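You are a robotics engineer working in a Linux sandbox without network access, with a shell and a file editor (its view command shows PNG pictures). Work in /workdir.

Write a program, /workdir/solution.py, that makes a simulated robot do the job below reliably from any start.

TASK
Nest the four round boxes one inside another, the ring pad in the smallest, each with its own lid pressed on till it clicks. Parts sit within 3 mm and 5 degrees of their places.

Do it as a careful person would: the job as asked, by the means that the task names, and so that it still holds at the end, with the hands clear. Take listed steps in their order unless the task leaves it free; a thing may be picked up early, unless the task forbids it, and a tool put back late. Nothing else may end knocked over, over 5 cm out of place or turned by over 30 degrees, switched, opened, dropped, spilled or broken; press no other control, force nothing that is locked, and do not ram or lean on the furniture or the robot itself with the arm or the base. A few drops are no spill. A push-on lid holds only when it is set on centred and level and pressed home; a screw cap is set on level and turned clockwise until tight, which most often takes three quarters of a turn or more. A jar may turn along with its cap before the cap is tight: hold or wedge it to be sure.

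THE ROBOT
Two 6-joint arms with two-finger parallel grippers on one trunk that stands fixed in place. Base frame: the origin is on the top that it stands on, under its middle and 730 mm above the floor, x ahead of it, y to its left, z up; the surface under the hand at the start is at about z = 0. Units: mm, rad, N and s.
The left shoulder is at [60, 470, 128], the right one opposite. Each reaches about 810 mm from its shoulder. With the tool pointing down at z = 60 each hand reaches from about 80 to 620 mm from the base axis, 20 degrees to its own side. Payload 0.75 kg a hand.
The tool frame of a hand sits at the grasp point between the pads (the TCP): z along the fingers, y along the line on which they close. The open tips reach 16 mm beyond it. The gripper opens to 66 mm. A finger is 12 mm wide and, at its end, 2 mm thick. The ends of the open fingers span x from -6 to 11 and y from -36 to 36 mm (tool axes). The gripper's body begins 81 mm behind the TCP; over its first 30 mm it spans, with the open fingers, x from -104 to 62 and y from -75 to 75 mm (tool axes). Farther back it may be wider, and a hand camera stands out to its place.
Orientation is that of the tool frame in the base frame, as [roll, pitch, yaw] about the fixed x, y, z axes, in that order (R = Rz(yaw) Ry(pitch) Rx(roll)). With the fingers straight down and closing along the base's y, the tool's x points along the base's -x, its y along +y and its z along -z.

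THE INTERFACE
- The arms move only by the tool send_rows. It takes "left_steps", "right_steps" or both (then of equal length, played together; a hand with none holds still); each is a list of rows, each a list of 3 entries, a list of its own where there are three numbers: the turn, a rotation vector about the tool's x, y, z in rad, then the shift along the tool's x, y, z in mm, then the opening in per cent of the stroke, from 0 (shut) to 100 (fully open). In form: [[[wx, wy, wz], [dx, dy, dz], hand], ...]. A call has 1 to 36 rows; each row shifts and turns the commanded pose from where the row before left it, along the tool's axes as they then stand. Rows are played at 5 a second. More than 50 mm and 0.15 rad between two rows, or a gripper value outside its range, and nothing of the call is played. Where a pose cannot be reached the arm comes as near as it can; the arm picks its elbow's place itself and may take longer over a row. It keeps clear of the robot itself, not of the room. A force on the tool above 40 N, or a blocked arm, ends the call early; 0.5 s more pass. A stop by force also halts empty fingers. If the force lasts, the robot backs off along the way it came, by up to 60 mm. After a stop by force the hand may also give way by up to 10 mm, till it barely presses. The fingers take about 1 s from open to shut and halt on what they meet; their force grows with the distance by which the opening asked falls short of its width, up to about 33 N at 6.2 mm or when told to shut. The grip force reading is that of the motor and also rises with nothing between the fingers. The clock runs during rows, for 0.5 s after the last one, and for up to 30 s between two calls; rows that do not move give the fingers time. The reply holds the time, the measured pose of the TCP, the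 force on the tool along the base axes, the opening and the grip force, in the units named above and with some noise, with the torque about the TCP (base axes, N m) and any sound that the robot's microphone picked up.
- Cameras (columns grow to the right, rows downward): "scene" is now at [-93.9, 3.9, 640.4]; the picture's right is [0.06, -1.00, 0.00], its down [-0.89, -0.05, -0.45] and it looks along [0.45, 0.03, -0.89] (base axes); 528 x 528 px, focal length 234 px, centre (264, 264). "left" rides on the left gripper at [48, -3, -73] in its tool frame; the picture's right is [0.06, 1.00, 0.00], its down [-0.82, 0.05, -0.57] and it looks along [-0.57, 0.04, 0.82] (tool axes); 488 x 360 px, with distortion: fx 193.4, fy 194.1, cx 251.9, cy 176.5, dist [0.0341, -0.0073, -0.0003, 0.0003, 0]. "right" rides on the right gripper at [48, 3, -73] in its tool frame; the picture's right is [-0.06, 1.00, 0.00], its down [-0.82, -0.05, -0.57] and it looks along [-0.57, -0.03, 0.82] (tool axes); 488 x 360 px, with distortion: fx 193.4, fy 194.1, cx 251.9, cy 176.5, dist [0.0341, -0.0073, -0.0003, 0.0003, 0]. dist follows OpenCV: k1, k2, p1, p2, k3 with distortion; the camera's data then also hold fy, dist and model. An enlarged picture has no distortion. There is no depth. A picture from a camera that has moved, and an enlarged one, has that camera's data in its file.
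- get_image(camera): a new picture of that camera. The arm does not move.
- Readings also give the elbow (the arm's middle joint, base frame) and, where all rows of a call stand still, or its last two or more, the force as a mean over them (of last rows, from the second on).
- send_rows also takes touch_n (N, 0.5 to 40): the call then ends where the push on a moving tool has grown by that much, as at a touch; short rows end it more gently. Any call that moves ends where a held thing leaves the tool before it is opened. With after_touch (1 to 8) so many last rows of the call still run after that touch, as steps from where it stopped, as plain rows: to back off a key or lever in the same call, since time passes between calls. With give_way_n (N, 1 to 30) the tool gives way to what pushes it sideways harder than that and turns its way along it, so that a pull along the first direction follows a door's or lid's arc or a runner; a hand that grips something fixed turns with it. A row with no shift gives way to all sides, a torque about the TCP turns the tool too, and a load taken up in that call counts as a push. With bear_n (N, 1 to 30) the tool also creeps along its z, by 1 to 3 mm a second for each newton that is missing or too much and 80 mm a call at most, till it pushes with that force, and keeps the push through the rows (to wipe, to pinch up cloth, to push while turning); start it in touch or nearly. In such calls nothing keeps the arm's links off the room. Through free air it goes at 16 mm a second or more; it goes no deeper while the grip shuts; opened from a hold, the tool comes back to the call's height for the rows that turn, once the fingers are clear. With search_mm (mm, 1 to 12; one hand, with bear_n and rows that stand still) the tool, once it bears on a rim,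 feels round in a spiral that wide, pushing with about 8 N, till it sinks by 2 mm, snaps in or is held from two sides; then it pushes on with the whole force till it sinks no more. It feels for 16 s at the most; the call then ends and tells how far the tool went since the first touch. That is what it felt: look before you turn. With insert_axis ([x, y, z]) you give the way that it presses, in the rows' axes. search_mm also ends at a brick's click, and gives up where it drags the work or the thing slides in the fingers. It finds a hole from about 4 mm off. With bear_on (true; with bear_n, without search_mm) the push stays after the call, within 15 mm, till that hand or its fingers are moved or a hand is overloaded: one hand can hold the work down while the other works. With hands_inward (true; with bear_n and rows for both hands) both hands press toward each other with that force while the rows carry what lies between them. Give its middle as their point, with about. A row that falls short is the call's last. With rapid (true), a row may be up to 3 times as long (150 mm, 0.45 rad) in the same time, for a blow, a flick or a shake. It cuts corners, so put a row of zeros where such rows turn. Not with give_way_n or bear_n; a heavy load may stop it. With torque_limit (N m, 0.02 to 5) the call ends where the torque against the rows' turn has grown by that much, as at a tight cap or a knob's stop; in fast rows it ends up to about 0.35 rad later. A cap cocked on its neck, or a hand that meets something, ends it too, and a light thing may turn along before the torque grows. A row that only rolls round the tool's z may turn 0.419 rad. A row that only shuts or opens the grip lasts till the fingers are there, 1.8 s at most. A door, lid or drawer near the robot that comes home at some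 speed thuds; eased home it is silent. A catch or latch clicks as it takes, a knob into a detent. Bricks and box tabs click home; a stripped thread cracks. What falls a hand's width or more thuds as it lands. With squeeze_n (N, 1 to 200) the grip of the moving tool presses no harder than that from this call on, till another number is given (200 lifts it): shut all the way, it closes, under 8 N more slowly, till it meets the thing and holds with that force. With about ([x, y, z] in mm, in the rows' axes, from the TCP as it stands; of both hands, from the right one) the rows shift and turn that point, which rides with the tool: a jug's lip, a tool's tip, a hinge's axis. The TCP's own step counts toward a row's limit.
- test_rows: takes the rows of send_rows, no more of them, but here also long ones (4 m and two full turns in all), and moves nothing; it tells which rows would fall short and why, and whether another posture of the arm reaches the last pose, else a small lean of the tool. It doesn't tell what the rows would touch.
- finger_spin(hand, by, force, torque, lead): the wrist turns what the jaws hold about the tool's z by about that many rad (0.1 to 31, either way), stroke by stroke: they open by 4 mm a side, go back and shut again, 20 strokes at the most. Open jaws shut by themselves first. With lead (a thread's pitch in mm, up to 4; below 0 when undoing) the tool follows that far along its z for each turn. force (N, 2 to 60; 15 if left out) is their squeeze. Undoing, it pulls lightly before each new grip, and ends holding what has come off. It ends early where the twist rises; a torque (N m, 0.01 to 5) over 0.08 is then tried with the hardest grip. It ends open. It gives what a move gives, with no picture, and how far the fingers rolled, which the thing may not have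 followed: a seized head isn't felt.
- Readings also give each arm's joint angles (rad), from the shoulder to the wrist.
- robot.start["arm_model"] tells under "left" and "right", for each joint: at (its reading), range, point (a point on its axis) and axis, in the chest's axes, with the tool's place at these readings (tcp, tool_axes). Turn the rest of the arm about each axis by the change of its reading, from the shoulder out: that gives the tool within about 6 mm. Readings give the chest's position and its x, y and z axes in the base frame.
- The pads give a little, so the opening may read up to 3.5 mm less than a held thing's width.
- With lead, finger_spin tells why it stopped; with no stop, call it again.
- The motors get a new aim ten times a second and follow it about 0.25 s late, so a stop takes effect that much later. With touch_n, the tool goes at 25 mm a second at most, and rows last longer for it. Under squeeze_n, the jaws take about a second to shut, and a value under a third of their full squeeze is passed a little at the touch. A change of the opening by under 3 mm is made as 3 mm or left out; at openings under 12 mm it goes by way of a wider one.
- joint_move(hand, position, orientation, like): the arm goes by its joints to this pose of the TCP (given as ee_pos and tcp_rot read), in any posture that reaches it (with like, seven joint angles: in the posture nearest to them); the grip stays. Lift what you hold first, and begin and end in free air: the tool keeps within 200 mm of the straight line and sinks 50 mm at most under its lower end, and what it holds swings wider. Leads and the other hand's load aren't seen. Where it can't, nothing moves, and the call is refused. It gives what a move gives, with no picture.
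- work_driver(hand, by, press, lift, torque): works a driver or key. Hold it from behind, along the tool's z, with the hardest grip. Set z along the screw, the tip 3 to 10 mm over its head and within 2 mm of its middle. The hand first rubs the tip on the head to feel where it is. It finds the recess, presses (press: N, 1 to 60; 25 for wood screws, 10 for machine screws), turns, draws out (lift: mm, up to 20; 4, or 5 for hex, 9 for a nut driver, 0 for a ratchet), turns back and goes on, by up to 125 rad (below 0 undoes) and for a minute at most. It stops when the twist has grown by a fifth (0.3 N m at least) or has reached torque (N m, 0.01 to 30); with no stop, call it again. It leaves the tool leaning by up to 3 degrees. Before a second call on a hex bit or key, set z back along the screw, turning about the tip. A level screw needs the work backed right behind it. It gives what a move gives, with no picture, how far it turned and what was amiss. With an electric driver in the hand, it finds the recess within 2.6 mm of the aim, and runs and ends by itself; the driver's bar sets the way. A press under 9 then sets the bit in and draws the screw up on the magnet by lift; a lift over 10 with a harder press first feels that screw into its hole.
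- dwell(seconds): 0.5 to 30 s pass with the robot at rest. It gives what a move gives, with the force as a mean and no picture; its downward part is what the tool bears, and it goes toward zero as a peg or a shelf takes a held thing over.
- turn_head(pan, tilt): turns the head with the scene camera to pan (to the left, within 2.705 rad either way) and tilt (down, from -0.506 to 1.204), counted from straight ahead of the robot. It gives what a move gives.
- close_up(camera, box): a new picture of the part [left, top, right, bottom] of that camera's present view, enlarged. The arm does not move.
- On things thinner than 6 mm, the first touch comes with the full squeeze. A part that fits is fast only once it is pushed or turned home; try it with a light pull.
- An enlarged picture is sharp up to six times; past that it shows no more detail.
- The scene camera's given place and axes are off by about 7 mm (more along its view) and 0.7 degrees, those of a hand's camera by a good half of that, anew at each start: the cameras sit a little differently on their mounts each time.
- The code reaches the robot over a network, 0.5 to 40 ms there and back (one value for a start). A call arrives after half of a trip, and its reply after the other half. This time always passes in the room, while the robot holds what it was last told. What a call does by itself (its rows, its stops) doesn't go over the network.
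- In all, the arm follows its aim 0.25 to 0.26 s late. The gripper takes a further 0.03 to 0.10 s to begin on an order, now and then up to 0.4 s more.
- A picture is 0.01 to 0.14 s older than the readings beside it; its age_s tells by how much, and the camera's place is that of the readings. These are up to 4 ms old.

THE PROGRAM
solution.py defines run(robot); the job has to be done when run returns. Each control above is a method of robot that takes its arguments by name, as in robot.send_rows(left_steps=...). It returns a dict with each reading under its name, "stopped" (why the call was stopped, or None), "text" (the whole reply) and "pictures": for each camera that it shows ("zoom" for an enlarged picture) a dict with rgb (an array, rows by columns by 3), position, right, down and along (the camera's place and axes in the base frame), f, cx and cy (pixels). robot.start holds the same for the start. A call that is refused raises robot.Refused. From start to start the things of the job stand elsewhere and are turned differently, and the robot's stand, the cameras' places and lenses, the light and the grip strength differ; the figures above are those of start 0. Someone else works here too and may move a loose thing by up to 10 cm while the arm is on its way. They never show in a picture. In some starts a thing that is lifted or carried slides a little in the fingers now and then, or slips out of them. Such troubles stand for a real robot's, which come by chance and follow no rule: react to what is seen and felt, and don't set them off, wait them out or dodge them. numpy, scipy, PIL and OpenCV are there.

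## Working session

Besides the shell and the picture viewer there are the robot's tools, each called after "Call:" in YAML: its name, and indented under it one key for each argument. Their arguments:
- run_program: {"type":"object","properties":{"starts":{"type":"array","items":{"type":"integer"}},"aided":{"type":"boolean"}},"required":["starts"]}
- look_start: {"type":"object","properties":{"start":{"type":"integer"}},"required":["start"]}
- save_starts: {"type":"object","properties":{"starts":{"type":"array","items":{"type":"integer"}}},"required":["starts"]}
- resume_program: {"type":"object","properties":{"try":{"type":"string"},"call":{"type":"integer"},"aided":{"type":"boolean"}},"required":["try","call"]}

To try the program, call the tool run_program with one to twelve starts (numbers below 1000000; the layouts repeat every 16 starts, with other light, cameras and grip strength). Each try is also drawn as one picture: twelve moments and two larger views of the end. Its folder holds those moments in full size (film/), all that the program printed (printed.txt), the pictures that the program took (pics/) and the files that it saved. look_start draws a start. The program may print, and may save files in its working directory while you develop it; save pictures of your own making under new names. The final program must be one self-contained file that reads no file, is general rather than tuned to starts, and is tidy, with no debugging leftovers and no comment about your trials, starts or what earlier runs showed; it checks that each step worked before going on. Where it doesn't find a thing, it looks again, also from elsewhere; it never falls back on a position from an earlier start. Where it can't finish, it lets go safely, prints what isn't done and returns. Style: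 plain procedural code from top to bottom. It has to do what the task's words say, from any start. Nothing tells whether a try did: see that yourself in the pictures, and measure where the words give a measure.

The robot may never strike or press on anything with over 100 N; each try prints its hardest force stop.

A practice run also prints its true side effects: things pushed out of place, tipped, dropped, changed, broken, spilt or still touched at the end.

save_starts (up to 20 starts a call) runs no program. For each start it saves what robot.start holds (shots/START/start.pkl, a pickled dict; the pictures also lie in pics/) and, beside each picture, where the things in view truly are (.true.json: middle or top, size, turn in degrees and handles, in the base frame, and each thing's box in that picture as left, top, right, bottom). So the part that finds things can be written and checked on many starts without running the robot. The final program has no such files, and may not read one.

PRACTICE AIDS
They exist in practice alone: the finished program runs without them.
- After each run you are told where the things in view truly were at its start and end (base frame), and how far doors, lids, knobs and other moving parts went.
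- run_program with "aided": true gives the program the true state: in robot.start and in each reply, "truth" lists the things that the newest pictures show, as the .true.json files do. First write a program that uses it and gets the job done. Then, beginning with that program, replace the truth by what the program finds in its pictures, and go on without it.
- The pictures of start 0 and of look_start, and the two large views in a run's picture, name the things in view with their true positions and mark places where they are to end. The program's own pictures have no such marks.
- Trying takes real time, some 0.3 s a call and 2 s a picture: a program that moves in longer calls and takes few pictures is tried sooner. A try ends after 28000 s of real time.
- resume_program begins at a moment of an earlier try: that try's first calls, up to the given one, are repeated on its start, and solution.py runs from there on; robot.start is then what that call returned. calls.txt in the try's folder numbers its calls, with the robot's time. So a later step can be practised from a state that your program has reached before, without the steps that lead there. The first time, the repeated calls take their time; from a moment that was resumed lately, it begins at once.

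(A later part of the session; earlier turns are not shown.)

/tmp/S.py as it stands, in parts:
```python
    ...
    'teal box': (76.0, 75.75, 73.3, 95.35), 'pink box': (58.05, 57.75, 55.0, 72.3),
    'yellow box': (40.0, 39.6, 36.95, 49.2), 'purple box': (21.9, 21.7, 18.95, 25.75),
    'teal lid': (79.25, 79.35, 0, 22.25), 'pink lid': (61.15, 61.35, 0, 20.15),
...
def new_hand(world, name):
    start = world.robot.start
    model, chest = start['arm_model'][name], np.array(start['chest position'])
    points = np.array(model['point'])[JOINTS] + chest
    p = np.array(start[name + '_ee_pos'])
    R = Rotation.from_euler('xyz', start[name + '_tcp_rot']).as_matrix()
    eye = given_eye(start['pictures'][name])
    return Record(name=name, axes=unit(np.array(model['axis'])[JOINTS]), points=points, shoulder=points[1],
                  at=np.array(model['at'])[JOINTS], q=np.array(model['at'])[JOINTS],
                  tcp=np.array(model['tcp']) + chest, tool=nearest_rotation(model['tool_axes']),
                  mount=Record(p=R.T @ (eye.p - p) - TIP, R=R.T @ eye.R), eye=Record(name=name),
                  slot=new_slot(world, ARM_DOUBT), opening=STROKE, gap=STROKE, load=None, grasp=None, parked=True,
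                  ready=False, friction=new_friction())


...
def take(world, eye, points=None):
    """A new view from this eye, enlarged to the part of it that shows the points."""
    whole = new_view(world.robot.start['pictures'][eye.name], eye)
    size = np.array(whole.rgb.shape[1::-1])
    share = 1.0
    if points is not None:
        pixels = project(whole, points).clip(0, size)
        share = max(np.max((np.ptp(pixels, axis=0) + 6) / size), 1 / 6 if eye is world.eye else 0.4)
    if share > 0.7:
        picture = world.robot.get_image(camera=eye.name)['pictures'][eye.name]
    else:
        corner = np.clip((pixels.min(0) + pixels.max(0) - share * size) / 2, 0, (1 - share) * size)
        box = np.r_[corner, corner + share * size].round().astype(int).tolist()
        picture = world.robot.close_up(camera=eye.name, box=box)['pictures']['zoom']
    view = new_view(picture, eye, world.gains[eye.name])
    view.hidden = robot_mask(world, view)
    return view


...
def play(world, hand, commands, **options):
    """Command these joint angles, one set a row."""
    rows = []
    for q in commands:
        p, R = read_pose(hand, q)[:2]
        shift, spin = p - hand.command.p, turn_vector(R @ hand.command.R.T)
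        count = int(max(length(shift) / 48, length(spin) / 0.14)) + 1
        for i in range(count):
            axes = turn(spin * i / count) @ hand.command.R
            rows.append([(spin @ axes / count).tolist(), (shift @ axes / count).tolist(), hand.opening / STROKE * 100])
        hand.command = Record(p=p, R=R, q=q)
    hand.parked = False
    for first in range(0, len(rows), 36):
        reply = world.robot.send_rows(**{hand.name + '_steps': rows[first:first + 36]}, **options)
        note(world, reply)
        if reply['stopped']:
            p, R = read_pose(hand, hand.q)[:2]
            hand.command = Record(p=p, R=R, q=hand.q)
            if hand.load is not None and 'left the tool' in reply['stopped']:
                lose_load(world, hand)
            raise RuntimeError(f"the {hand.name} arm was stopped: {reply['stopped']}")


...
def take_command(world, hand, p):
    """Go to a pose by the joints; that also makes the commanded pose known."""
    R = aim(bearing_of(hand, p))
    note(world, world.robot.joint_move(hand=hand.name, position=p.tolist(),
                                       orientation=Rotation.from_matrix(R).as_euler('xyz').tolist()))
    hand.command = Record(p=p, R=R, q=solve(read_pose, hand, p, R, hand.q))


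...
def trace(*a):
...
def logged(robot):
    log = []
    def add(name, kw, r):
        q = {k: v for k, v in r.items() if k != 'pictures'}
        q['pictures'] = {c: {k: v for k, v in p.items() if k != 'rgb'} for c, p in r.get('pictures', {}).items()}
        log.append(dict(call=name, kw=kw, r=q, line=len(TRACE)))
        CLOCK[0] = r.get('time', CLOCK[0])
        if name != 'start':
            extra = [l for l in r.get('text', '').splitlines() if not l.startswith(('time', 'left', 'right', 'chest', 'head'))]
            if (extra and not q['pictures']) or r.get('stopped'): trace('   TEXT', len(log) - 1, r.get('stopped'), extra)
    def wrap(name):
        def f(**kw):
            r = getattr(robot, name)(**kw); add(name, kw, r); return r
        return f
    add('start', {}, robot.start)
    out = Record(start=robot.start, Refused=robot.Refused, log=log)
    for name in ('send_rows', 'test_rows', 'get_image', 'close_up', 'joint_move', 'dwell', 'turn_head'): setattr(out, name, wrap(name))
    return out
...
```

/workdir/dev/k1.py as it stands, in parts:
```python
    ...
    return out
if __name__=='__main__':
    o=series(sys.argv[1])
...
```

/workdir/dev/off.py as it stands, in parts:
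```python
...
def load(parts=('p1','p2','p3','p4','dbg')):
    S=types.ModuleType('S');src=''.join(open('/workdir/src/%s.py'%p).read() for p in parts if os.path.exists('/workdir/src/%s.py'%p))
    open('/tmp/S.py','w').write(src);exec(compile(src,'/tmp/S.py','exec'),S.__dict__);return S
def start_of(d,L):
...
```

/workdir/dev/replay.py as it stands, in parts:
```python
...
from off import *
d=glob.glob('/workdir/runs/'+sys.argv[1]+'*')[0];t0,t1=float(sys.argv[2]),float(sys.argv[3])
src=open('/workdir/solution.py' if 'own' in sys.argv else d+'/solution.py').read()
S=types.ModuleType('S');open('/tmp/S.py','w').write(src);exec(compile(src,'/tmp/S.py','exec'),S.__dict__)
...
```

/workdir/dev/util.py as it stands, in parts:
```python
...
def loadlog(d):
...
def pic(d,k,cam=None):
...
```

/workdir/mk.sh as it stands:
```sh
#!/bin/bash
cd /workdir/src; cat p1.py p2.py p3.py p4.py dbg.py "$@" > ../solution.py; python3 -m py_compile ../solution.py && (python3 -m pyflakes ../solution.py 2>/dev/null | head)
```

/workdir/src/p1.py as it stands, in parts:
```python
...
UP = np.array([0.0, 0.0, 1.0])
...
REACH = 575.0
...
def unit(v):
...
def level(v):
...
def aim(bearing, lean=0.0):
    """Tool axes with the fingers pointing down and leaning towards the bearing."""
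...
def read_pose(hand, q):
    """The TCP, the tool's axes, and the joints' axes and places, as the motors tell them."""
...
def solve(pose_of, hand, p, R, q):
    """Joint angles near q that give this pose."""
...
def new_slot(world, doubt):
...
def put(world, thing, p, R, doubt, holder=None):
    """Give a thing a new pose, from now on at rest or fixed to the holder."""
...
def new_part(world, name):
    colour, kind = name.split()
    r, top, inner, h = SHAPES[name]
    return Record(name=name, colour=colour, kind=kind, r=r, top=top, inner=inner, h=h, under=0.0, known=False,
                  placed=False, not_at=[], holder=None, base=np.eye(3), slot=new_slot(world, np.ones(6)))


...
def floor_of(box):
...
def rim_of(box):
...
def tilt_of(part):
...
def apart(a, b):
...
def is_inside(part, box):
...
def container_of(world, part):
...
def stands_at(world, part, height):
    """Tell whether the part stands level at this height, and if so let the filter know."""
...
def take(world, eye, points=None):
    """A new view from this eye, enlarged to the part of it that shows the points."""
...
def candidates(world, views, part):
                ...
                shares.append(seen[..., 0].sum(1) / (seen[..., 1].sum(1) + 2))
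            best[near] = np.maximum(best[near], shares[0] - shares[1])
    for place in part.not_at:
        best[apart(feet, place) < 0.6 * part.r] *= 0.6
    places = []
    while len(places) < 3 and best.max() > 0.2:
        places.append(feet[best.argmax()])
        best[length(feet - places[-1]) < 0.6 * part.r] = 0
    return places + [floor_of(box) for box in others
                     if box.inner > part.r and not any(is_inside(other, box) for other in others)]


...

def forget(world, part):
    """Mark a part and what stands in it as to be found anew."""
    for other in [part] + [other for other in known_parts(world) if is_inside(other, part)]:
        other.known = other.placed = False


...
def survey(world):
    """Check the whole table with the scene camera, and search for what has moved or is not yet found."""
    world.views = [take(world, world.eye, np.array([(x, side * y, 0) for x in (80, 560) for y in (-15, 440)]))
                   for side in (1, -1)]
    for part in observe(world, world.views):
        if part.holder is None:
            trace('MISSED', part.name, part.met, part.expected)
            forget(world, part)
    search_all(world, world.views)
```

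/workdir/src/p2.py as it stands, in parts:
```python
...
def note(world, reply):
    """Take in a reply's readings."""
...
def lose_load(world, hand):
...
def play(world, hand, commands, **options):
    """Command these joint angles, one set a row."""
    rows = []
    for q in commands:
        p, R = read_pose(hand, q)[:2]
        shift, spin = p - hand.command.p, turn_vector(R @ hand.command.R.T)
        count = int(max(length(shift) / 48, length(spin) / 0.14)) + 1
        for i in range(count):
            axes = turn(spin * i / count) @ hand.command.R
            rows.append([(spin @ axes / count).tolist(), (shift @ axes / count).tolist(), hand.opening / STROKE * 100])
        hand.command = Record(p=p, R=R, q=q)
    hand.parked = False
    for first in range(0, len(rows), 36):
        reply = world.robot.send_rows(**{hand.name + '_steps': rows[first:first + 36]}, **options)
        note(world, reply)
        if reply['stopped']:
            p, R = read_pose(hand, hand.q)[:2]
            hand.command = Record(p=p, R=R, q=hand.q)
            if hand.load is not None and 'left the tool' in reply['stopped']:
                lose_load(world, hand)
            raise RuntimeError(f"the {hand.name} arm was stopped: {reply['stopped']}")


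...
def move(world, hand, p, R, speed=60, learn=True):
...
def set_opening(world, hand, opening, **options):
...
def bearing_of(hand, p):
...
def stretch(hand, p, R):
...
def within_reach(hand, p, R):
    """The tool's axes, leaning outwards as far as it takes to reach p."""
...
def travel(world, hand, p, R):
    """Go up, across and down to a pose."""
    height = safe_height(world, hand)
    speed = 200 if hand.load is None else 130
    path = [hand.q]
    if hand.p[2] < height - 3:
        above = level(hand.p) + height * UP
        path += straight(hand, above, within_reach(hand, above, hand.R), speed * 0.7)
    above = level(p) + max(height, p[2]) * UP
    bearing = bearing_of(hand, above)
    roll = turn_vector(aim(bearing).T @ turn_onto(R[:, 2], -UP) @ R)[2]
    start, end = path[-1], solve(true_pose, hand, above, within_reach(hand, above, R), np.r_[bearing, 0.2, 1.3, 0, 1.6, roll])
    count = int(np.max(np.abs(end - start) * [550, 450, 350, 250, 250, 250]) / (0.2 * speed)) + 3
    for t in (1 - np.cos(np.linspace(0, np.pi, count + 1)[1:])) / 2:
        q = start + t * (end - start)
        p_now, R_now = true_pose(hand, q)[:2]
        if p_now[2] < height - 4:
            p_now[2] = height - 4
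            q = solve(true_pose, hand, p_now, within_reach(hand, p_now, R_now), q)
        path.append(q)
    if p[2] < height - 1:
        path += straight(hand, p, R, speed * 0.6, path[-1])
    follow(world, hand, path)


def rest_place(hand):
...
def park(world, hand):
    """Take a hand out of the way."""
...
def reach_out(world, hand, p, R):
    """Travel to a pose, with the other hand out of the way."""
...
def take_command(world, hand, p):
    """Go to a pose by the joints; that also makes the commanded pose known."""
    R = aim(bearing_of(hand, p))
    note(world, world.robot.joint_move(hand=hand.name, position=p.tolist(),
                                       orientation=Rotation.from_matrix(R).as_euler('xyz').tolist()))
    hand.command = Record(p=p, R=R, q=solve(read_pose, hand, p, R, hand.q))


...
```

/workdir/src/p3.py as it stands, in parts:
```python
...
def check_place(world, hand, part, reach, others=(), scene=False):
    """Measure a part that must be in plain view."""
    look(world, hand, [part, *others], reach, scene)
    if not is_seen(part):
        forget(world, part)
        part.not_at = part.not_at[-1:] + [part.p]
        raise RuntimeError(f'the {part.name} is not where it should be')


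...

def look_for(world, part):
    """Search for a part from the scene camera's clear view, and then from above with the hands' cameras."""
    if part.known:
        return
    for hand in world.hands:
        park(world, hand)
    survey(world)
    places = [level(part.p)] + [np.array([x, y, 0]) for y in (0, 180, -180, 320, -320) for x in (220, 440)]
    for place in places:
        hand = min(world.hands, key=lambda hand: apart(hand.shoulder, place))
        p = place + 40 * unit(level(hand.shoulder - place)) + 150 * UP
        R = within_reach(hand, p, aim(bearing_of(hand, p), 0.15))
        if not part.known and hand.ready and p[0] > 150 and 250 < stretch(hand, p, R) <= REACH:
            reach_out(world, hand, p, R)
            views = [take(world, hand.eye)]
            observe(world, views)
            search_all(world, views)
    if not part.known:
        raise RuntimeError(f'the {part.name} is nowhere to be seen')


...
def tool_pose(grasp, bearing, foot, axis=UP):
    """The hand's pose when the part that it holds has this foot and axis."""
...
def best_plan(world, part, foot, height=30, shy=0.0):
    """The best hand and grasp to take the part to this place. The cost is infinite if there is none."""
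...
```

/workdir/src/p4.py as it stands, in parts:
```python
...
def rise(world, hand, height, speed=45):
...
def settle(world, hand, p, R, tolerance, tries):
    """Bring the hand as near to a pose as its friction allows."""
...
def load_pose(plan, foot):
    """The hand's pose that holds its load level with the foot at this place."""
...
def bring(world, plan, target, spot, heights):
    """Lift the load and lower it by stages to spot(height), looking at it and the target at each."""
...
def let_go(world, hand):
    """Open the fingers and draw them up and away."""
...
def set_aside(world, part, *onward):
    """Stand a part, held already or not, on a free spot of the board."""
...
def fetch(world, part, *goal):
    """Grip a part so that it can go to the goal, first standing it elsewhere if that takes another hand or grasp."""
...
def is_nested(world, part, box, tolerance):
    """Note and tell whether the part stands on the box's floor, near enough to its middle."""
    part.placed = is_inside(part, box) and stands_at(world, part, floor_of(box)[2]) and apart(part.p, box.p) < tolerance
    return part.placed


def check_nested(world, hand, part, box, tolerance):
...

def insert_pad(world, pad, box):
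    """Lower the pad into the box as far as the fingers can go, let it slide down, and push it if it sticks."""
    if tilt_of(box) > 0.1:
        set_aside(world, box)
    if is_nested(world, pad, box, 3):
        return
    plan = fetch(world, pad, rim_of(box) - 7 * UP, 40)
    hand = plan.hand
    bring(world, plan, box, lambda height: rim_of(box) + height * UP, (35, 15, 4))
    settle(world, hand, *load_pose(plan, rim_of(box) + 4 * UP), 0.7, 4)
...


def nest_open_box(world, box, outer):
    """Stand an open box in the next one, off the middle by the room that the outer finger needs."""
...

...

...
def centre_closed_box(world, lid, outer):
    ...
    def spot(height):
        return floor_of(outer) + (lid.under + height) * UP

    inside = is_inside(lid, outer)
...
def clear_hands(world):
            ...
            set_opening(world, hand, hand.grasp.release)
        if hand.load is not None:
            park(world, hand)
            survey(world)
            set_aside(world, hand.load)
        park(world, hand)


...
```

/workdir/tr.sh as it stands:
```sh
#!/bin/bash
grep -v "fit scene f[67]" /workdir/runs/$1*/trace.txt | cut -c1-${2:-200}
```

View /tmp/m.png

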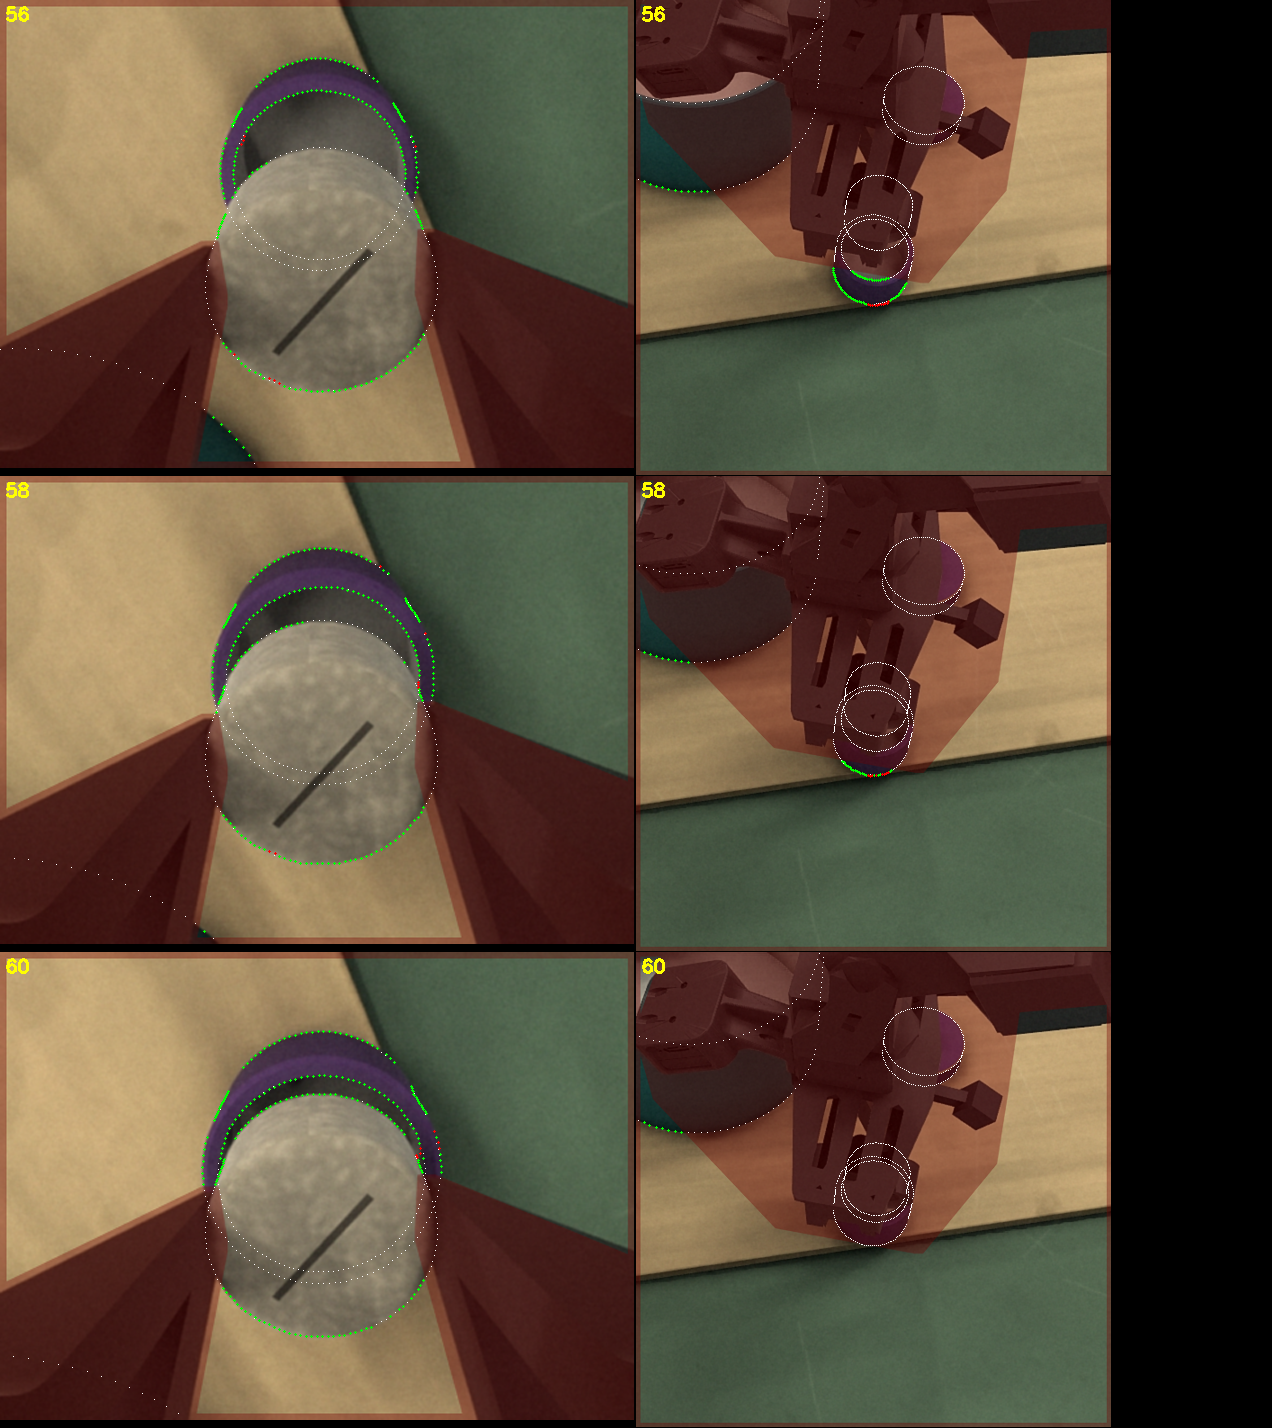

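```bash
cd /workdir/dev; cat > res.py <<'E'
"""res.py RUN... : replay and print per part and edge class the mean residual (mm, + = outwards) in hand views, with estimated z"""
from off import *
import collections
def go(run,edit=lambda s:s,t1=1e9):
    d=glob.glob('/workdir/runs/'+run+'*')[0]
    src=edit(open(d+'/solution.py').read())
    S=types.ModuleType('S');exec(compile(src,'/tmp/S.py','exec'),S.__dict__)
    L=loadlog(d);k=[0]
    class Done(BaseException): pass
    def call(name):
        def f(**kw):
            k[0]+=1
            if k[0]>=len(L) or L[k[0]]['r'].get('time',0)>t1+.5 or L[k[0]]['call']!=name: raise Done
            e=L[k[0]]
            r=dict(e['r']);r['pictures']={c:pic(d,k[0],c) for c in e['r']['pictures']} if name in('get_image','close_up') else {}
            return r
        return f
    robot=types.SimpleNamespace(start=start_of(d,L),Refused=KeyError,**{n:call(n) for n in ('send_rows','test_rows','get_image','close_up','joint_move','dwell','turn_head')})
    S.save_logs=lambda r:None;S.checkpoint=lambda w,n:None
    os.chdir('/tmp')
    try: S.run(robot)
    except Done: pass
    return S
if __name__=='__main__':
    for new in ('21.9, 21.7, 18.95, 25.75','22.15, 21.95, 19.2, 25.75','21.9, 21.95, 19.2, 25.75'):
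      for run in ('017_start33','017_start34','017_start37'):
        S=go(run,lambda s:s.replace('21.9, 21.7, 18.95, 25.75',new),75)
        print(new,run);print('\n'.join(l[:150] for l in S.TRACE if 'purple box' in l and 'STEP' not in l or 'RESULT' in l))
E
python3 res.py
```

```text
21.9, 21.7, 18.95, 25.75 017_start33
   63    purple box 138/141 [137.03 -10.45  10.48] axis [ 3. -1.]
   66    purple box 134/136 [136.95 -10.48  10.48] axis [ 4. -2.]
   68    purple box 133/134 [137.11 -10.56  10.48] axis [ 4. -2.]
   75    purple box 255/259 [137.34 -10.98  10.49] axis [ 4. -2.]
   75 RESULT grey pad [-0.32  0.63 -0.05] 0.019
21.9, 21.7, 18.95, 25.75 017_start34
   56    purple box 210/221 [ 203.94 -124.76   11.07] axis [-0.  0.]
   58    purple box 156/164 [ 203.83 -124.45   11.07] axis [-0.  0.]
   60    purple box 128/130 [ 203.68 -124.37   11.06] axis [0. 1.]
   68    purple box 249/263 [ 203.32 -122.48   11.01] axis [1. 1.]
   68 RESULT grey pad [ 0.56 -2.59  5.2 ] 0.031
21.9, 21.7, 18.95, 25.75 017_start37
   54    purple box 227/228 [ 194.65 -115.39   10.21] axis [-1.  0.]
   57    purple box 169/169 [ 194.59 -115.33   10.2 ] axis [-0.  1.]
   59    purple box 150/151 [ 194.62 -115.06   10.19] axis [-0.  1.]
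   67    purple box 305/321 [ 194.95 -114.8    10.12] axis [0. 1.]
   67 RESULT grey pad [-0.45 -0.35 -0.26] 0.007
22.15, 21.95, 19.2, 25.75 017_start33
   63    purple box 140/142 [137.23 -10.8   10.36] axis [ 2. -2.]
   66    purple box 134/136 [137.13 -10.87  10.34] axis [ 2. -2.]
   68    purple box 134/136 [137.28 -10.96  10.33] axis [ 3. -2.]
22.15, 21.95, 19.2, 25.75 017_start34
   56    purple box 210/223 [ 204.08 -125.44   10.58] axis [-0.  0.]
   58    purple box 158/166 [ 203.94 -125.15   10.54] axis [0. 1.]
   60    purple box 138/140 [ 203.76 -125.07   10.52] axis [0. 1.]
22.15, 21.95, 19.2, 25.75 017_start37
   54    purple box 228/228 [ 194.77 -115.59   10.  ] axis [-0.  1.]
   57    purple box 171/171 [ 194.69 -115.53    9.94] axis [-0.  1.]
   59    purple box 153/155 [ 194.7  -115.26    9.91] axis [0. 1.]
   67    purple box 308/327 [ 195.11 -114.81    9.69] axis [1. 2.]
   67 RESULT grey pad [-0.57 -0.62  0.93] 0.010
21.9, 21.95, 19.2, 25.75 017_start33
   63    purple box 138/141 [137.2  -10.68  10.24] axis [ 3. -3.]
   66    purple box 134/136 [137.16 -10.75  10.24] axis [ 3. -4.]
   68    purple box 133/136 [137.33 -10.82  10.25] axis [ 4. -5.]
21.9, 21.95, 19.2, 25.75 017_start34
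   56    purple box 208/221 [ 204.08 -124.94   10.71] axis [1. 1.]
   58    purple box 158/167 [ 203.98 -124.62   10.65] axis [2. 2.]
   60    purple box 138/141 [ 203.83 -124.49   10.61] axis [2. 4.]
21.9, 21.95, 19.2, 25.75 017_start37
   54    purple box 225/227 [ 194.91 -115.45    9.86] axis [2. 2.]
   57    purple box 174/174 [ 194.86 -115.38    9.79] axis [3. 3.]
   59    purple box 153/155 [ 194.91 -115.12    9.76] axis [3. 4.]
   67    purple box 290/325 [ 195.22 -114.83    9.57] axis [3. 5.]
   67 RESULT grey pad [-0.44 -0.38  0.61] 0.010
```

```bash
cd /workdir; cp -r src src_017; python3 - <<'E'
import re
def sub(f,a,b,n=1):
    s=open(f).read(); assert s.count(a)>=1,(f,a); open(f,'w').write(s.replace(a,b) if n==0 else s.replace(a,b,n))
# (a) mirrored left arm
sub('src/p2.py','''    start, end = path[-1], solve(true_pose, hand, above, within_reach(hand, above, R), np.r_[bearing, 0.2, 1.3, 0, 1.6, roll])
''','''    mirror = hand.axes[0, 2]
    start, guess = path[-1], np.array([mirror * bearing, 0.2, 1.3, 0, 1.6, mirror * roll])
    end = solve(true_pose, hand, above, within_reach(hand, above, R), guess)
''')
# (b) falling short
sub('src/p2.py','''        if reply['stopped']:
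            p, R = read_pose(hand, hand.q)[:2]
            hand.command = Record(p=p, R=R, q=hand.q)
            if hand.load is not None and 'left the tool' in reply['stopped']:
                lose_load(world, hand)
            raise RuntimeError(f"the {hand.name} arm was stopped: {reply['stopped']}")
''','''        why = reply['stopped'] or ('out of reach' in reply['text'] and 'a pose is out of reach')
        if why:
            p, R = read_pose(hand, hand.q)[:2]
            hand.command = Record(p=p, R=R, q=hand.q)
            if hand.load is not None and 'left the tool' in why:
                lose_load(world, hand)
            raise RuntimeError(f'the {hand.name} arm was stopped: {why}')
''')
sub('src/p2.py','''    note(world, world.robot.joint_move(hand=hand.name, position=p.tolist(),
''','''    note(world, world.robot.joint_move(hand=hand.name, position=p.tolist(), like=np.insert(hand.q, 2, 0).tolist(),
''')
sub('src/p4.py','''        if hand.load is not None:
            park(world, hand)
            survey(world)
            set_aside(world, hand.load)
        park(world, hand)
''','''        park(world, hand)
        take_command(world, hand, rest_place(hand))
        if hand.load is not None:
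            survey(world)
            set_aside(world, hand.load)
            park(world, hand)
''')
# (c)
sub('src/p1.py','''        if part.holder is None:
            trace('MISSED',''','''        if part.holder is None and container_of(world, part) is None:
            trace('MISSED',''')
sub('src/p1.py','''    return places + [floor_of(box) for box in others
                     if box.inner > part.r and not any(is_inside(other, box) for other in others)]
''','''    floors = [floor_of(box) for box in others
              if box.inner > part.r and not any(is_inside(other, box) for other in others)]
    return places + [floor for floor in floors if all(apart(floor, place) > 4 for place in part.not_at)]
''')
sub('src/p1.py','''def forget(world, part):
    """Mark a part and what stands in it as to be found anew."""
    for other''','''def forget(world, part):
    """Mark a part and what stands in it as to be found anew."""
    part.not_at = part.not_at[-1:] + [part.p]
    for other''')
sub('src/p3.py','''        part.not_at = part.not_at[-1:] + [part.p]
''','')
# (d)
s=open('src/p4.py').read()
a=s.index('def insert_pad');b=s.index('def nest_open_box')
s=s[:a]+'''def lower_pad(world, pad, box):
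    """Lower the pad into the box as far as the fingers can go, and let it slide down. Gives the hand."""
    plan = fetch(world, pad, rim_of(box) - 7 * UP, 40)
    hand = plan.hand
    bring(world, plan, box, lambda height: rim_of(box) + height * UP, (35, 15, 4))
    settle(world, hand, *load_pose(plan, rim_of(box) + 4 * UP), 0.7, 4)
    depth = hand.p[2] - pad.p[2] - 1.5 - 5 * np.sin(abs(plan.grasp.lean))
    move(world, hand, *load_pose(plan, rim_of(box) - depth * UP), 12, learn=False)
    trace('pad', pad.p - rim_of(box), depth)
    let_go(world, hand)
    return hand


def insert_pad(world, pad, box):
    """Put the pad into the box, and push it down with the fingertips if it sticks."""
    if tilt_of(box) > 0.1:
        set_aside(world, box)
    hand = look_from_above(world, rim_of(box) + 35 * UP) if is_inside(pad, box) else lower_pad(world, pad, box)
    for pushes in range(4):
        if pushes:
            set_opening(world, hand, 12)
            for height in (20, -1.5):
                move(world, hand, floor_of(box) + (pad.h + height) * UP, hand.R, 20, learn=height > 0)
            hand.opening = 45
            rise(world, hand, 45)
        put(world, pad, floor_of(box) + 3 * UP, np.eye(3), [1.5, 1.5, 6, 0.1, 0.1, 0.001])
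        if check_nested(world, hand, pad, box, 3):
            return
    forget(world, pad)


'''+s[b:]
open('src/p4.py','w').write(s)
sub('src/p3.py','''def look_for(world, part):''','''def look_from_above(world, p):
    """Take the nearer hand to a point, with its fingers apart. Gives that hand."""
    hand = min(world.hands, key=lambda hand: apart(hand.shoulder, p))
    hand.opening = 45
    reach_out(world, hand, p, within_reach(hand, p, aim(bearing_of(hand, p), 0.1)))
    return hand


def look_for(world, part):''')
sub('src/p3.py','''        hand = min(world.hands, key=lambda hand: apart(hand.shoulder, place))
        p = place + 40 * unit(level(hand.shoulder - place)) + 150 * UP
        R = within_reach(hand, p, aim(bearing_of(hand, p), 0.15))
        if not part.known and hand.ready and p[0] > 150 and 250 < stretch(hand, p, R) <= REACH:
            reach_out(world, hand, p, R)
            views = [take(world, hand.eye)]
''','''        if not part.known and all(hand.ready for hand in world.hands):
            hand = look_from_above(world, np.clip(place, [150, -320, 150], [450, 320, 150]))
            views = [take(world, hand.eye)]
''')
sub('src/p3.py','places = [level(part.p)] +','places = [part.p] +')
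# (e)
sub('src/p1.py',"placed=False, not_at=[],","placed=False, heart=np.zeros(3), not_at=[],")
sub('src/p4.py','''    part.placed = is_inside(part, box) and stands_at(world, part, floor_of(box)[2]) and apart(part.p, box.p) < tolerance
    return part.placed
''','''    stands = is_inside(part, box) and stands_at(world, part, floor_of(box)[2])
    part.placed = stands and apart(part.p + part.heart, box.p) < tolerance
    if part.placed and part.under:
        world.parts[box.colour + ' lid'].heart = 0.55 * level(part.p + part.heart - box.p)
    return part.placed
''')
E
grep -n "heart" src/*.py
```

```text
src/p1.py:217:                  placed=False, heart=np.zeros(3), not_at=[], holder=None, base=np.eye(3), slot=new_slot(world, np.ones(6)))
src/p4.py:129:    part.placed = stands and apart(part.p + part.heart, box.p) < tolerance
src/p4.py:131:        world.parts[box.colour + ' lid'].heart = 0.55 * level(part.p + part.heart - box.p)
```

```bash
cd /workdir; cp src_017/p3.py src/p3.py; python3 - <<'E'
def sub(f,a,b,n=1):
    s=open(f).read(); assert s.count(a)>=1,(f,a); open(f,'w').write(s.replace(a,b) if n==0 else s.replace(a,b,n))
sub('src/p3.py','''        part.not_at = part.not_at[-1:] + [part.p]
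''','')
sub('src/p1.py',"""                  placed=False, heart=np.zeros(3), not_at=[], holder=None, base=np.eye(3), slot=new_slot(world, np.ones(6)))""",
"""                  placed=False, heart=np.zeros(3), not_at=[], holder=None, base=np.eye(3),
                  slot=new_slot(world, np.ones(6)))""")
sub('src/p4.py','''    hand = look_from_above(world, rim_of(box) + 35 * UP) if is_inside(pad, box) else lower_pad(world, pad, box)
''','''    hand = hover_over(world, box) if is_inside(pad, box) else lower_pad(world, pad, box)
''')
sub('src/p4.py','''def insert_pad(''','''def hover_over(world, box):
    """Take a hand to where it looks into a small box. Gives that hand."""
    plan = best_plan(world, box, box.p)
    if plan.cost == np.inf:
        raise RuntimeError(f'no hand can reach the {box.name}')
    plan.hand.opening = plan.grasp.opening
    reach_out(world, plan.hand, *tool_pose(plan.grasp, plan.taking, box.p + 50 * UP))
    return plan.hand


def insert_pad(''')
sub('src/p4.py','''        return floor_of(outer) + (lid.under + height) * UP
''','''        return floor_of(outer) - lid.heart + (lid.under + height) * UP
''')
sub('src/p4.py','''    """Note and tell whether the part stands on the box's floor, near enough to its middle."""
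''','''    """Note and tell whether the part stands on the box's floor, near enough to its middle.

    The heart of a closed box lies between its own middle and that of its contents, so that errors do not add up.
    """
''')
E
./mk.sh && echo ok
```

```text
ok
```

Call:
run_program:
  starts: [48,51,52,53,54,55,56,57]

```text
start 48: the program ran to its end; ended at 575 s after 381 calls; force stops 0; side effects: none; picture: runs/018_start48/film.png
truly, at the start (base frame, mm): pink round box middle [151.0, -274.0, 45.0], turned 17.0 degrees; yellow round box middle [401.0, 136.0, 34.0], turned -105.0 degrees; purple round box middle [118.0, -97.0, 22.0], turned 144.0 degrees; ring pad middle [100.0, -25.0, 20.0], turned -48.0 degrees; teal round lid middle [177.0, 292.0, 28.0], turned -169.0 degrees; pink round lid middle [354.0, -170.0, 26.0], turned 98.0 degrees; yellow round lid middle [348.0, 330.0, 25.0], turned 98.0 degrees; purple round lid middle [402.0, 10.0, 23.0], turned -98.0 degrees; teal round box middle [245.0, 5.0, 57.0], turned -90.0 degrees; round box board middle [245.0, 5.0, 5.0], turned 90.0 degrees
truly, at the end (base frame, mm): teal round lid middle [245.0, 7.0, 103.0], turned 179.0 degrees
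Trying again: the purple lid is not where it should be
Trying again: the purple lid is not where it should be

start 51: the program ran to its end; ended at 517 s after 346 calls; force stops 0; side effects: none; picture: runs/018_start51/film.png
truly, at the start (base frame, mm): pink round box middle [136.0, -297.0, 45.0], turned 104.0 degrees; yellow round box middle [459.0, 117.0, 33.0], turned 103.0 degrees; purple round box middle [196.0, -159.0, 22.0], turned -119.0 degrees; ring pad middle [183.0, 91.0, 20.0], turned 167.0 degrees; teal round lid middle [233.0, 240.0, 28.0], turned -90.0 degrees; pink round lid middle [400.0, -288.0, 26.0], turned 35.0 degrees; yellow round lid middle [429.0, 346.0, 21.0], turned 129.0 degrees; purple round lid middle [432.0, 8.0, 23.0], turned 28.0 degrees; teal round box middle [295.0, 5.0, 57.0], turned -90.0 degrees; round box board middle [295.0, 5.0, 5.0], turned 90.0 degrees
truly, at the end (base frame, mm): teal round lid middle [294.0, 5.0, 103.0], turned -100.0 degrees

start 52: the program ran to its end; ended at 524 s after 360 calls; force stops 0; side effects: none; picture: runs/018_start52/film.png
truly, at the start (base frame, mm): pink round box middle [173.0, -255.0, 45.0], turned 161.0 degrees; yellow round box middle [449.0, 114.0, 34.0], turned 92.0 degrees; purple round box middle [151.0, -38.0, 22.0], turned 177.0 degrees; ring pad middle [149.0, 58.0, 20.0], turned 69.0 degrees; teal round lid middle [233.0, 240.0, 28.0], turned -90.0 degrees; pink round lid middle [387.0, -182.0, 26.0], turned 103.0 degrees; yellow round lid middle [393.0, 354.0, 22.0], turned 113.0 degrees; purple round lid middle [366.0, -337.0, 20.0], turned -168.0 degrees; teal round box middle [295.0, 5.0, 57.0], turned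 -90.0 degrees; round box board middle [295.0, 5.0, 5.0], turned 90.0 degrees
truly, at the end (base frame, mm): teal round lid middle [295.0, 6.0, 103.0], turned -101.0 degrees

start 53: the program ran to its end; ended at 460 s after 317 calls; force stops 0; side effects: none; picture: runs/018_start53/film.png
truly, at the start (base frame, mm): pink round box middle [170.0, -280.0, 45.0], turned -28.0 degrees; yellow round box middle [390.0, 170.0, 34.0], turned -90.0 degrees; purple round box middle [190.0, -120.0, 22.0], turned -90.0 degrees; ring pad middle [147.0, -23.0, 20.0], turned 41.0 degrees; teal round lid middle [219.0, 325.0, 28.0], turned 31.0 degrees; pink round lid middle [392.0, -256.0, 26.0], turned -48.0 degrees; yellow round lid middle [426.0, 288.0, 25.0], turned 28.0 degrees; purple round lid middle [405.0, -105.0, 23.0], turned -90.0 degrees; teal round box middle [295.0, 5.0, 57.0], turned -90.0 degrees; round box board middle [295.0, 5.0, 5.0], turned 90.0 degrees
truly, at the end (base frame, mm): teal round lid middle [296.0, 7.0, 103.0], turned 11.0 degrees
Trying again: the pink lid is not where it should be

start 54: the program ran to its end; ended at 453 s after 314 calls; force stops 0; side effects: none; picture: runs/018_start54/film.png
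truly, at the start (base frame, mm): pink round box middle [184.0, -282.0, 45.0], turned 88.0 degrees; yellow round box middle [450.0, 141.0, 34.0], turned 77.0 degrees; purple round box middle [159.0, -158.0, 22.0], turned 40.0 degrees; ring pad middle [175.0, 23.0, 20.0], turned 5.0 degrees; teal round lid middle [223.0, 302.0, 28.0], turned -56.0 degrees; pink round lid middle [353.0, -273.0, 26.0], turned 5.0 degrees; yellow round lid middle [441.0, 296.0, 25.0], turned 149.0 degrees; purple round lid middle [435.0, -95.0, 23.0], turned 74.0 degrees; teal round box middle [295.0, 5.0, 57.0], turned -90.0 degrees; round box board middle [295.0, 5.0, 5.0], turned 90.0 degrees
truly, at the end (base frame, mm): teal round lid middle [295.0, 5.0, 103.0], turned -74.0 degrees

start 55: the program ran to its end; ended at 568 s after 374 calls; force stops 0; side effects: none; picture: runs/018_start55/film.png
truly, at the start (base frame, mm): pink round box middle [246.0, -269.0, 45.0], turned -157.0 degrees; yellow round box middle [479.0, 212.0, 34.0], turned -131.0 degrees; purple round box middle [206.0, 89.0, 22.0], turned 124.0 degrees; ring pad middle [230.0, -9.0, 20.0], turned 103.0 degrees; teal round lid middle [280.0, 344.0, 28.0], turned -42.0 degrees; pink round lid middle [432.0, -281.0, 25.0], turned 139.0 degrees; yellow round lid middle [486.0, 356.0, 23.0], turned -148.0 degrees; purple round lid middle [480.0, 79.0, 23.0], turned 104.0 degrees; teal round box middle [345.0, 55.0, 57.0], turned -90.0 degrees; round box board middle [345.0, 55.0, 5.0], turned 90.0 degrees
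truly, at the end (base frame, mm): teal round lid middle [342.0, 52.0, 103.0], turned -68.0 degrees; teal round box middle [342.0, 52.0, 57.0], turned -92.0 degrees; round box board middle [345.0, 55.0, 5.0], turned 90.0 degrees
Trying again: the left camera does not show the parts as the scene camera does
Trying again: the purple lid is not where it should be

start 56: the program ran to its end; ended at 555 s after 359 calls; force stops 0; side effects: none; picture: runs/018_start56/film.png
truly, at the start (base frame, mm): pink round box middle [172.0, -287.0, 44.0], turned 177.0 degrees; yellow round box middle [460.0, 138.0, 34.0], turned -161.0 degrees; purple round box middle [219.0, -97.0, 22.0], turned -28.0 degrees; ring pad middle [230.0, -13.0, 20.0], turned -103.0 degrees; teal round lid middle [278.0, 210.0, 28.0], turned 81.0 degrees; pink round lid middle [334.0, -379.0, 26.0], turned -13.0 degrees; yellow round lid middle [467.0, 262.0, 25.0], turned -69.0 degrees; purple round lid middle [503.0, -159.0, 23.0], turned 28.0 degrees; teal round box middle [345.0, -45.0, 57.0], turned -90.0 degrees; round box board middle [345.0, -45.0, 5.0], turned 90.0 degrees
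truly, at the end (base frame, mm): teal round lid middle [345.0, -43.0, 103.0], turned 70.0 degrees; teal round box middle [345.0, -43.0, 57.0], turned -90.0 degrees; round box board middle [345.0, -45.0, 5.0], turned 90.0 degrees

start 57: the program ran to its end; ended at 378 s after 143 calls; force stops 0; side effects: none; picture: runs/018_start57/film.png
truly, at the start (base frame, mm): pink round box middle [204.0, -212.0, 45.0], turned 162.0 degrees; yellow round box middle [486.0, 155.0, 34.0], turned -7.0 degrees; purple round box middle [201.0, -93.0, 22.0], turned -114.0 degrees; ring pad middle [212.0, 9.0, 20.0], turned 126.0 degrees; teal round lid middle [270.0, 321.0, 28.0], turned -61.0 degrees; pink round lid middle [448.0, -273.0, 26.0], turned -54.0 degrees; yellow round lid middle [493.0, 330.0, 21.0], turned -35.0 degrees; purple round lid middle [495.0, -4.0, 23.0], turned -151.0 degrees; teal round box middle [345.0, 5.0, 57.0], turned -90.0 degrees; round box board middle [345.0, 5.0, 5.0], turned 90.0 degrees
truly, at the end (base frame, mm): pink round box middle [204.0, -212.0, 45.0], turned 162.0 degrees; yellow round box middle [486.0, 155.0, 34.0], turned -7.0 degrees; purple round box middle [339.0, -175.0, 22.0], turned -79.0 degrees; ring pad middle [340.0, -175.0, 23.0], turned -158.0 degrees; teal round lid middle [270.0, 321.0, 28.0], turned -61.0 degrees; pink round lid middle [448.0, -273.0, 26.0], turned -54.0 degrees; yellow round lid middle [493.0, 330.0, 21.0], turned -35.0 degrees; purple round lid middle [495.0, -4.0, 23.0], turned -151.0 degrees
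Trying again: the grey pad is not where it should be
Trying again: the purple box is not where it should be
Trying again: no hand can take the grey pad to its place
Trying again: the purple box is not where it should be
Trying again: no hand can take the grey pad to its place
Trying again: no hand can take the grey pad to its place
Trying again: no hand can take the grey pad to its place
Not done: the ring pad in the purple box
Not done: the lid on the purple box
Not done: the pink box in the teal one
Not done: the yellow box in the pink one
Not done: the purple box in the middle of the yellow one
Not done: the lid on the yellow box
Not done: the yellow box in the middle of the pink one
Not done: the lid on the pink box
Not done: the pink box in the middle of the teal one
Not done: the lid on the teal box
```

```bash
cd /workdir; cat > sum.sh <<'E'
#!/bin/bash
for d in /workdir/runs/$1*; do echo "== $(basename $d)"; grep -E "RESULT|CLOSED|TROUBLE|MISSED|ASIDE|leant|thud" $d/trace.txt | sed -E 's/ +/ /g; s/RESULT/R/; s/CLOSED/C/; s/\[ /[/; s/purple/pu/; s/yellow/ye/; s/grey //; s/pink/pi/; s/teal/te/' | cut -c1-110 | tr '\n' '|'; echo; done
E
chmod +x sum.sh; ./sum.sh 018; ./tr.sh 018_start57 200 | grep -v "   move" | sed -n 3,70p
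```

```text
== 018_start48
 70 R pad [1.2 0.27 -1.47] 0.030| 76 TROUBLE the pu lid is not where it should be| 91 TROUBLE the pu lid is not where it should be| 153 C pu lid [-0.66 0.43 -1.5 ] 0.006| 201 R pi box [9.14 0.27 0.3 ] 0.004| 242 R ye box [10.63 -3.7 0.38] 0.004| 281 R ye box [8.25 3.76 0.51] 0.011| 350 R pu lid [0.04 -0.45 0.75] 0.005| 401 C ye lid [0.19 0.25 -0.85] 0.010| 421 R ye lid [0.1 -0.27 -0.58] 0.008| 471 C pi lid [1.12 -0.76 -0.55] 0.004| 515 R pi lid [-0.36 0.41 0.43] 0.010| 567 C te lid [0.04 0.8 -0.52] 0.008|
== 018_start51
 79 R pad [-0.03 0.1 -0.31] 0.016| 138 C pu lid [0.28 0.6 -1.71] 0.011| 185 R pi box [9.22 -0.96 0.8 ] 0.002| 230 R ye box [8.45 1.11 0.32] 0.007| 279 R pu lid [-0.64 -0.38 0.48] 0.020| 331 C ye lid [0.34 -0.35 -0.66] 0.008| 363 R ye lid [0.53 0.06 -0.31] 0.010| 420 C pi lid [-0.43 -0.8 -0.51] 0.002| 461 R pi lid [0.11 0.05 0.33] 0.001| 510 C te lid [-0.17 0.27 -0.56] 0.011|
== 018_start52
 74 R pad [-0.2 0.26 -0.3 ] 0.018| 128 C pu lid [-1.24 -0.56 -1.11] 0.020| 166 R pi box [8.82 -2.28 0.72] 0.002| 208 R ye box [-9.95 -9.32 0.14] 0.005| 243 R ye box [-5.94 -6.78 0.34] 0.003| 295 R pu lid [0.86 -0.1 0.6 ] 0.005| 352 C ye lid [0.24 0.76 -0.7 ] 0.008| 376 R ye lid [0.02 0.19 -0.2 ] 0.010| 432 C pi lid [0.42 0.07 -0.62] 0.005| 464 R pi lid [-0.99 -0.68 0.25] 0.004| 516 C te lid [-0.51 0.68 -0.5 ] 0.003|
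== 018_start53
 67 R pad [0.2 0.01 -0.12] 0.003| 111 C pu lid [-0.04 -1.11 -2.16] 0.024| 150 R pi box [-5.02 6.47 1.22] 0.008| 191 R ye box [-5.99 -6.71 0.28] 0.003| 240 R pu lid [-0.01 -0.47 0.43] 0.008| 294 C ye lid [-0.01 0.06 -0.51] 0.004| 314 R ye lid [0.2 -0.19 -0.24] 0.010| 327 TROUBLE the pi lid is not where it should be| 376 C pi lid [0.24 -0.73 -0.1 ] 0.002| 407 R pi lid [0.18 0.53 0.32] 0.004| 453 C te lid [-0.39 0.77 -0.68] 0.009|
== 018_start54
 73 R pad [-0.13 0.32 -0.05] 0.017| 115 C pu lid [-0.13 -1.06 -1.98] 0.013| 151 R pi box [8.47 -1.37 0.1 ] 0.004| 193 R ye box [-6.84 -5.79 0.24] 0.002| 240 R pu lid [0.68 -0.39 0.56] 0.012| 290 C ye lid [-0.32 0.59 -0.37] 0.002| 313 R ye lid [-0.35 0.14 -0.01] 0.008| 361 C pi lid [0.16 -1.09 -0.63] 0.005| 396 R pi lid [0.38 0.45 0.52] 0.005| 446 C te lid [-0.33 0.12 -0.76] 0.004|
== 018_start55
 20 TROUBLE the left camera does not show the parts as the scene camera does| 96 R pad [-0.48 -0.11 -0.42] 0.012| 111 TROUBLE the pu lid is not where it should be| 169 C pu lid [-0.54 1.76 -0.15] 0.028| 169 ASIDE pi box [220. -40. 9.] 3.596| 274 R pi box [6.95 0.31 0.55] 0.002| 274 MISSED te box 25 122| 318 R ye box [6.35 0.82 0.08] 0.005| 361 R pu lid [-0.36 -0. 0.22] 0.003| 407 C ye lid [-0.25 -0.03 -0.68] 0.006| 430 R ye lid [0.21 0.39 -0.53] 0.005| 491 C pi lid [0.26 -0.33 -0.35] 0.001| 521 R pi lid [0.7 0.17 0.12] 0.002| 562 C te lid [-0.98 0.44 -0.56] 0.009|
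== 018_start56
 74 R pad [0.06 1.06 -0. ] 0.017| 126 C pu lid [0.08 0.93 -1.99] 0.024| 165 R pi box [8.91 -3.79 0.34] 0.008| 165 ASIDE ye box [220. 20. 9.] 3.925| 258 R ye box [9.22 -2.24 0.44] 0.003| 304 R pu lid [0.32 -1.24 -0.04] 0.017| 334 R pu lid [0.36 0.24 0.54] 0.007| 388 C ye lid [0.37 0.04 -0.4 ] 0.009| 419 R ye lid [0.17 -0.21 -0.13] 0.010| 466 C pi lid [0.48 0.15 -0.19] 0.001| 497 R pi lid [-0.52 0.11 0.4 ] 0.002| 548 C te lid [-0.22 0.74 -0.26] 0.010|
== 018_start57
 64 R pad [1.26 0.4 5.57] 0.054| 76 TROUBLE the pad is not where it should be| 84 MISSED pu box 0 138| 98 MISSED pu box 0 140| 128 ASIDE pu box [220. -60. 9.] 1.411| 145 TROUBLE the pu box is not where it should be| 191 TROUBLE no hand can take the pad to its place| 227 MISSED pu box 0 140| 233 ASIDE pu box [320. -180. 9.] 0.125| 237 TEXT 105 None ['heard: thud']| 237 TROUBLE the pu box is not where it should be| 244 ASIDE pu box [340. -180. 9.] 0.601| 277 TROUBLE no hand can take the pad to its place| 313 TROUBLE no hand can take the pad to its place| 345 TROUBLE no hand can take the pad to its place|
   14    fit left f193 teb:38/55 pib:29/39 yeb:59/62 pub:95/123 tel:66/95 yel:81/90 pul:63/94 grp:69/144
   17    fit left f193 teb:68/83 pib:71/75 yeb:114/115 pub:47/47 pil:59/69 grp:17/44
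   27    fit right f193 teb:60/77 pib:187/198 yeb:12/35 pub:32/57 tel:157/176 pil:104/112 yel:130/168 grp:66/144
   31    fit right f193 teb:71/75 pib:79/79 yeb:11/16 pub:254/260 tel:0/13 pil:106/112 pul:69/98 grp:108/143
   31 STEP the ring pad in the purple box 0
   31 CHECKPOINT insert_pad_grey_0 call 19
   31 PICK grey pad right lean 0.087 side 0 bearings 0.469 1.204 cost 1.922
   36    fit right f488 teb:15/15 grp:135/138
   36    grey pad 135/138 [216.36   6.89   9.99] axis [-15. -10.]
   39    fit right f488 teb:11/11 grp:139/140
   39    grey pad 139/140 [216.11   6.69   9.96] axis [-19. -11.]
   43 gap 33.100 of 35.100
   46    fit right f486 teb:10/10 pub:258/264 grp:98/102
   46    grey pad 98/102 [214.99   7.54  40.97] axis [-16. -16.] held [-0.1  -0.19 12.36] [-85.  -2.]
   52    fit right f464 teb:32/35 pib:32/50 pub:255/263 grp:71/102
   52    grey pad 71/102 [205.06 -95.25  71.06] axis [-1. -4.] held [ 0.07 -0.12 12.44] [-85.  -2.]
   52    purple box 255/263 [204.41 -95.3    9.68] axis [1. 1.]
   55    fit right f488 teb:26/28 pib:42/43 pub:175/180 grp:77/102
   55    grey pad 77/102 [204.62 -96.57  49.53] axis [1. 2.] held [ 0.06 -0.08 12.51] [-86.  -2.]
   55    purple box 175/180 [204.43 -95.28   9.67] axis [1. 1.]
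   57    fit right f488 teb:25/26 pib:41/42 pub:158/162 grp:101/102
   57    grey pad 101/102 [204.44 -95.42  39.11] axis [2. 4.] held [-0.   -0.13 12.6 ] [-89.  -2.]
   57    purple box 158/162 [204.25 -95.3    9.67] axis [1. 1.]
   60 pad [  1.06   0.39 -11.24] 10.623
   64    fit right f488 teb:25/25 pib:45/45 pub:264/273 grp:58/86
   64    grey pad 58/86 [204.68 -95.19  18.18] axis [-16. -52.]
   64    purple box 264/273 [203.42 -95.58   9.61] axis [2. 1.]
   64 RESULT grey pad [1.26 0.4  5.57] 0.054
   76    fit right f488 teb:24/24 pib:47/47 pub:1/298 grp:2/80
   76    fit right f488 teb:24/24 pib:47/47
   76    grey pad 2/80 [203.42 -95.58  15.61] axis [0. 0.]
   76    purple box 1/298 [203.43 -95.59   9.6 ] axis [2. 1.]
   76 TROUBLE the grey pad is not where it should be
   84 MISSED purple box 0 138
   84 STEP the ring pad in the purple box 1
   84 CHECKPOINT insert_pad_grey_1 call 53
   92    fit right f193 teb:43/62 pib:84/87 yeb:0/5 tel:111/120 pil:8/8 yel:132/175
   92    fit right f193 pub:46/106
   92    fit right f193 pub:54/98
   92    fit right f193 pub:19/53
   92    fit right f193 pub:26/89
   92    fit right f193 pub:36/81
   92    fit right f193 pub:38/93
   92    fit right f193 
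   92    fit right f193 
   92    fit right f193 
   92    fit right f193 
   92    fit right f193 
   92    fit right f193 
   92    fit right f193 grp:30/126
   92    fit right f193 grp:27/128
   92    fit right f193 grp:22/73
   92    fit right f193 grp:23/70
   92    fit right f193 grp:23/79
   92    fit right f193 grp:23/81
   92    fit right f193 
   92    fit right f193 
   92    fit right f193 
   92    fit right f193 
   92    fit right f193 
   92    fit right f193 
   92    fit right f193 grp:16/79
   92    fit right f193 grp:16/77
   98 MISSED purple box 0 140
  104    fit right f193 teb:41/62 pib:90/93 yeb:0/3 tel:116/124 pil:6/6 yel:126/175
  104    fit right f193 pub:20/51
  104    fit right f193 pub:54/99
  104    fit right f193 pub:37/83
```

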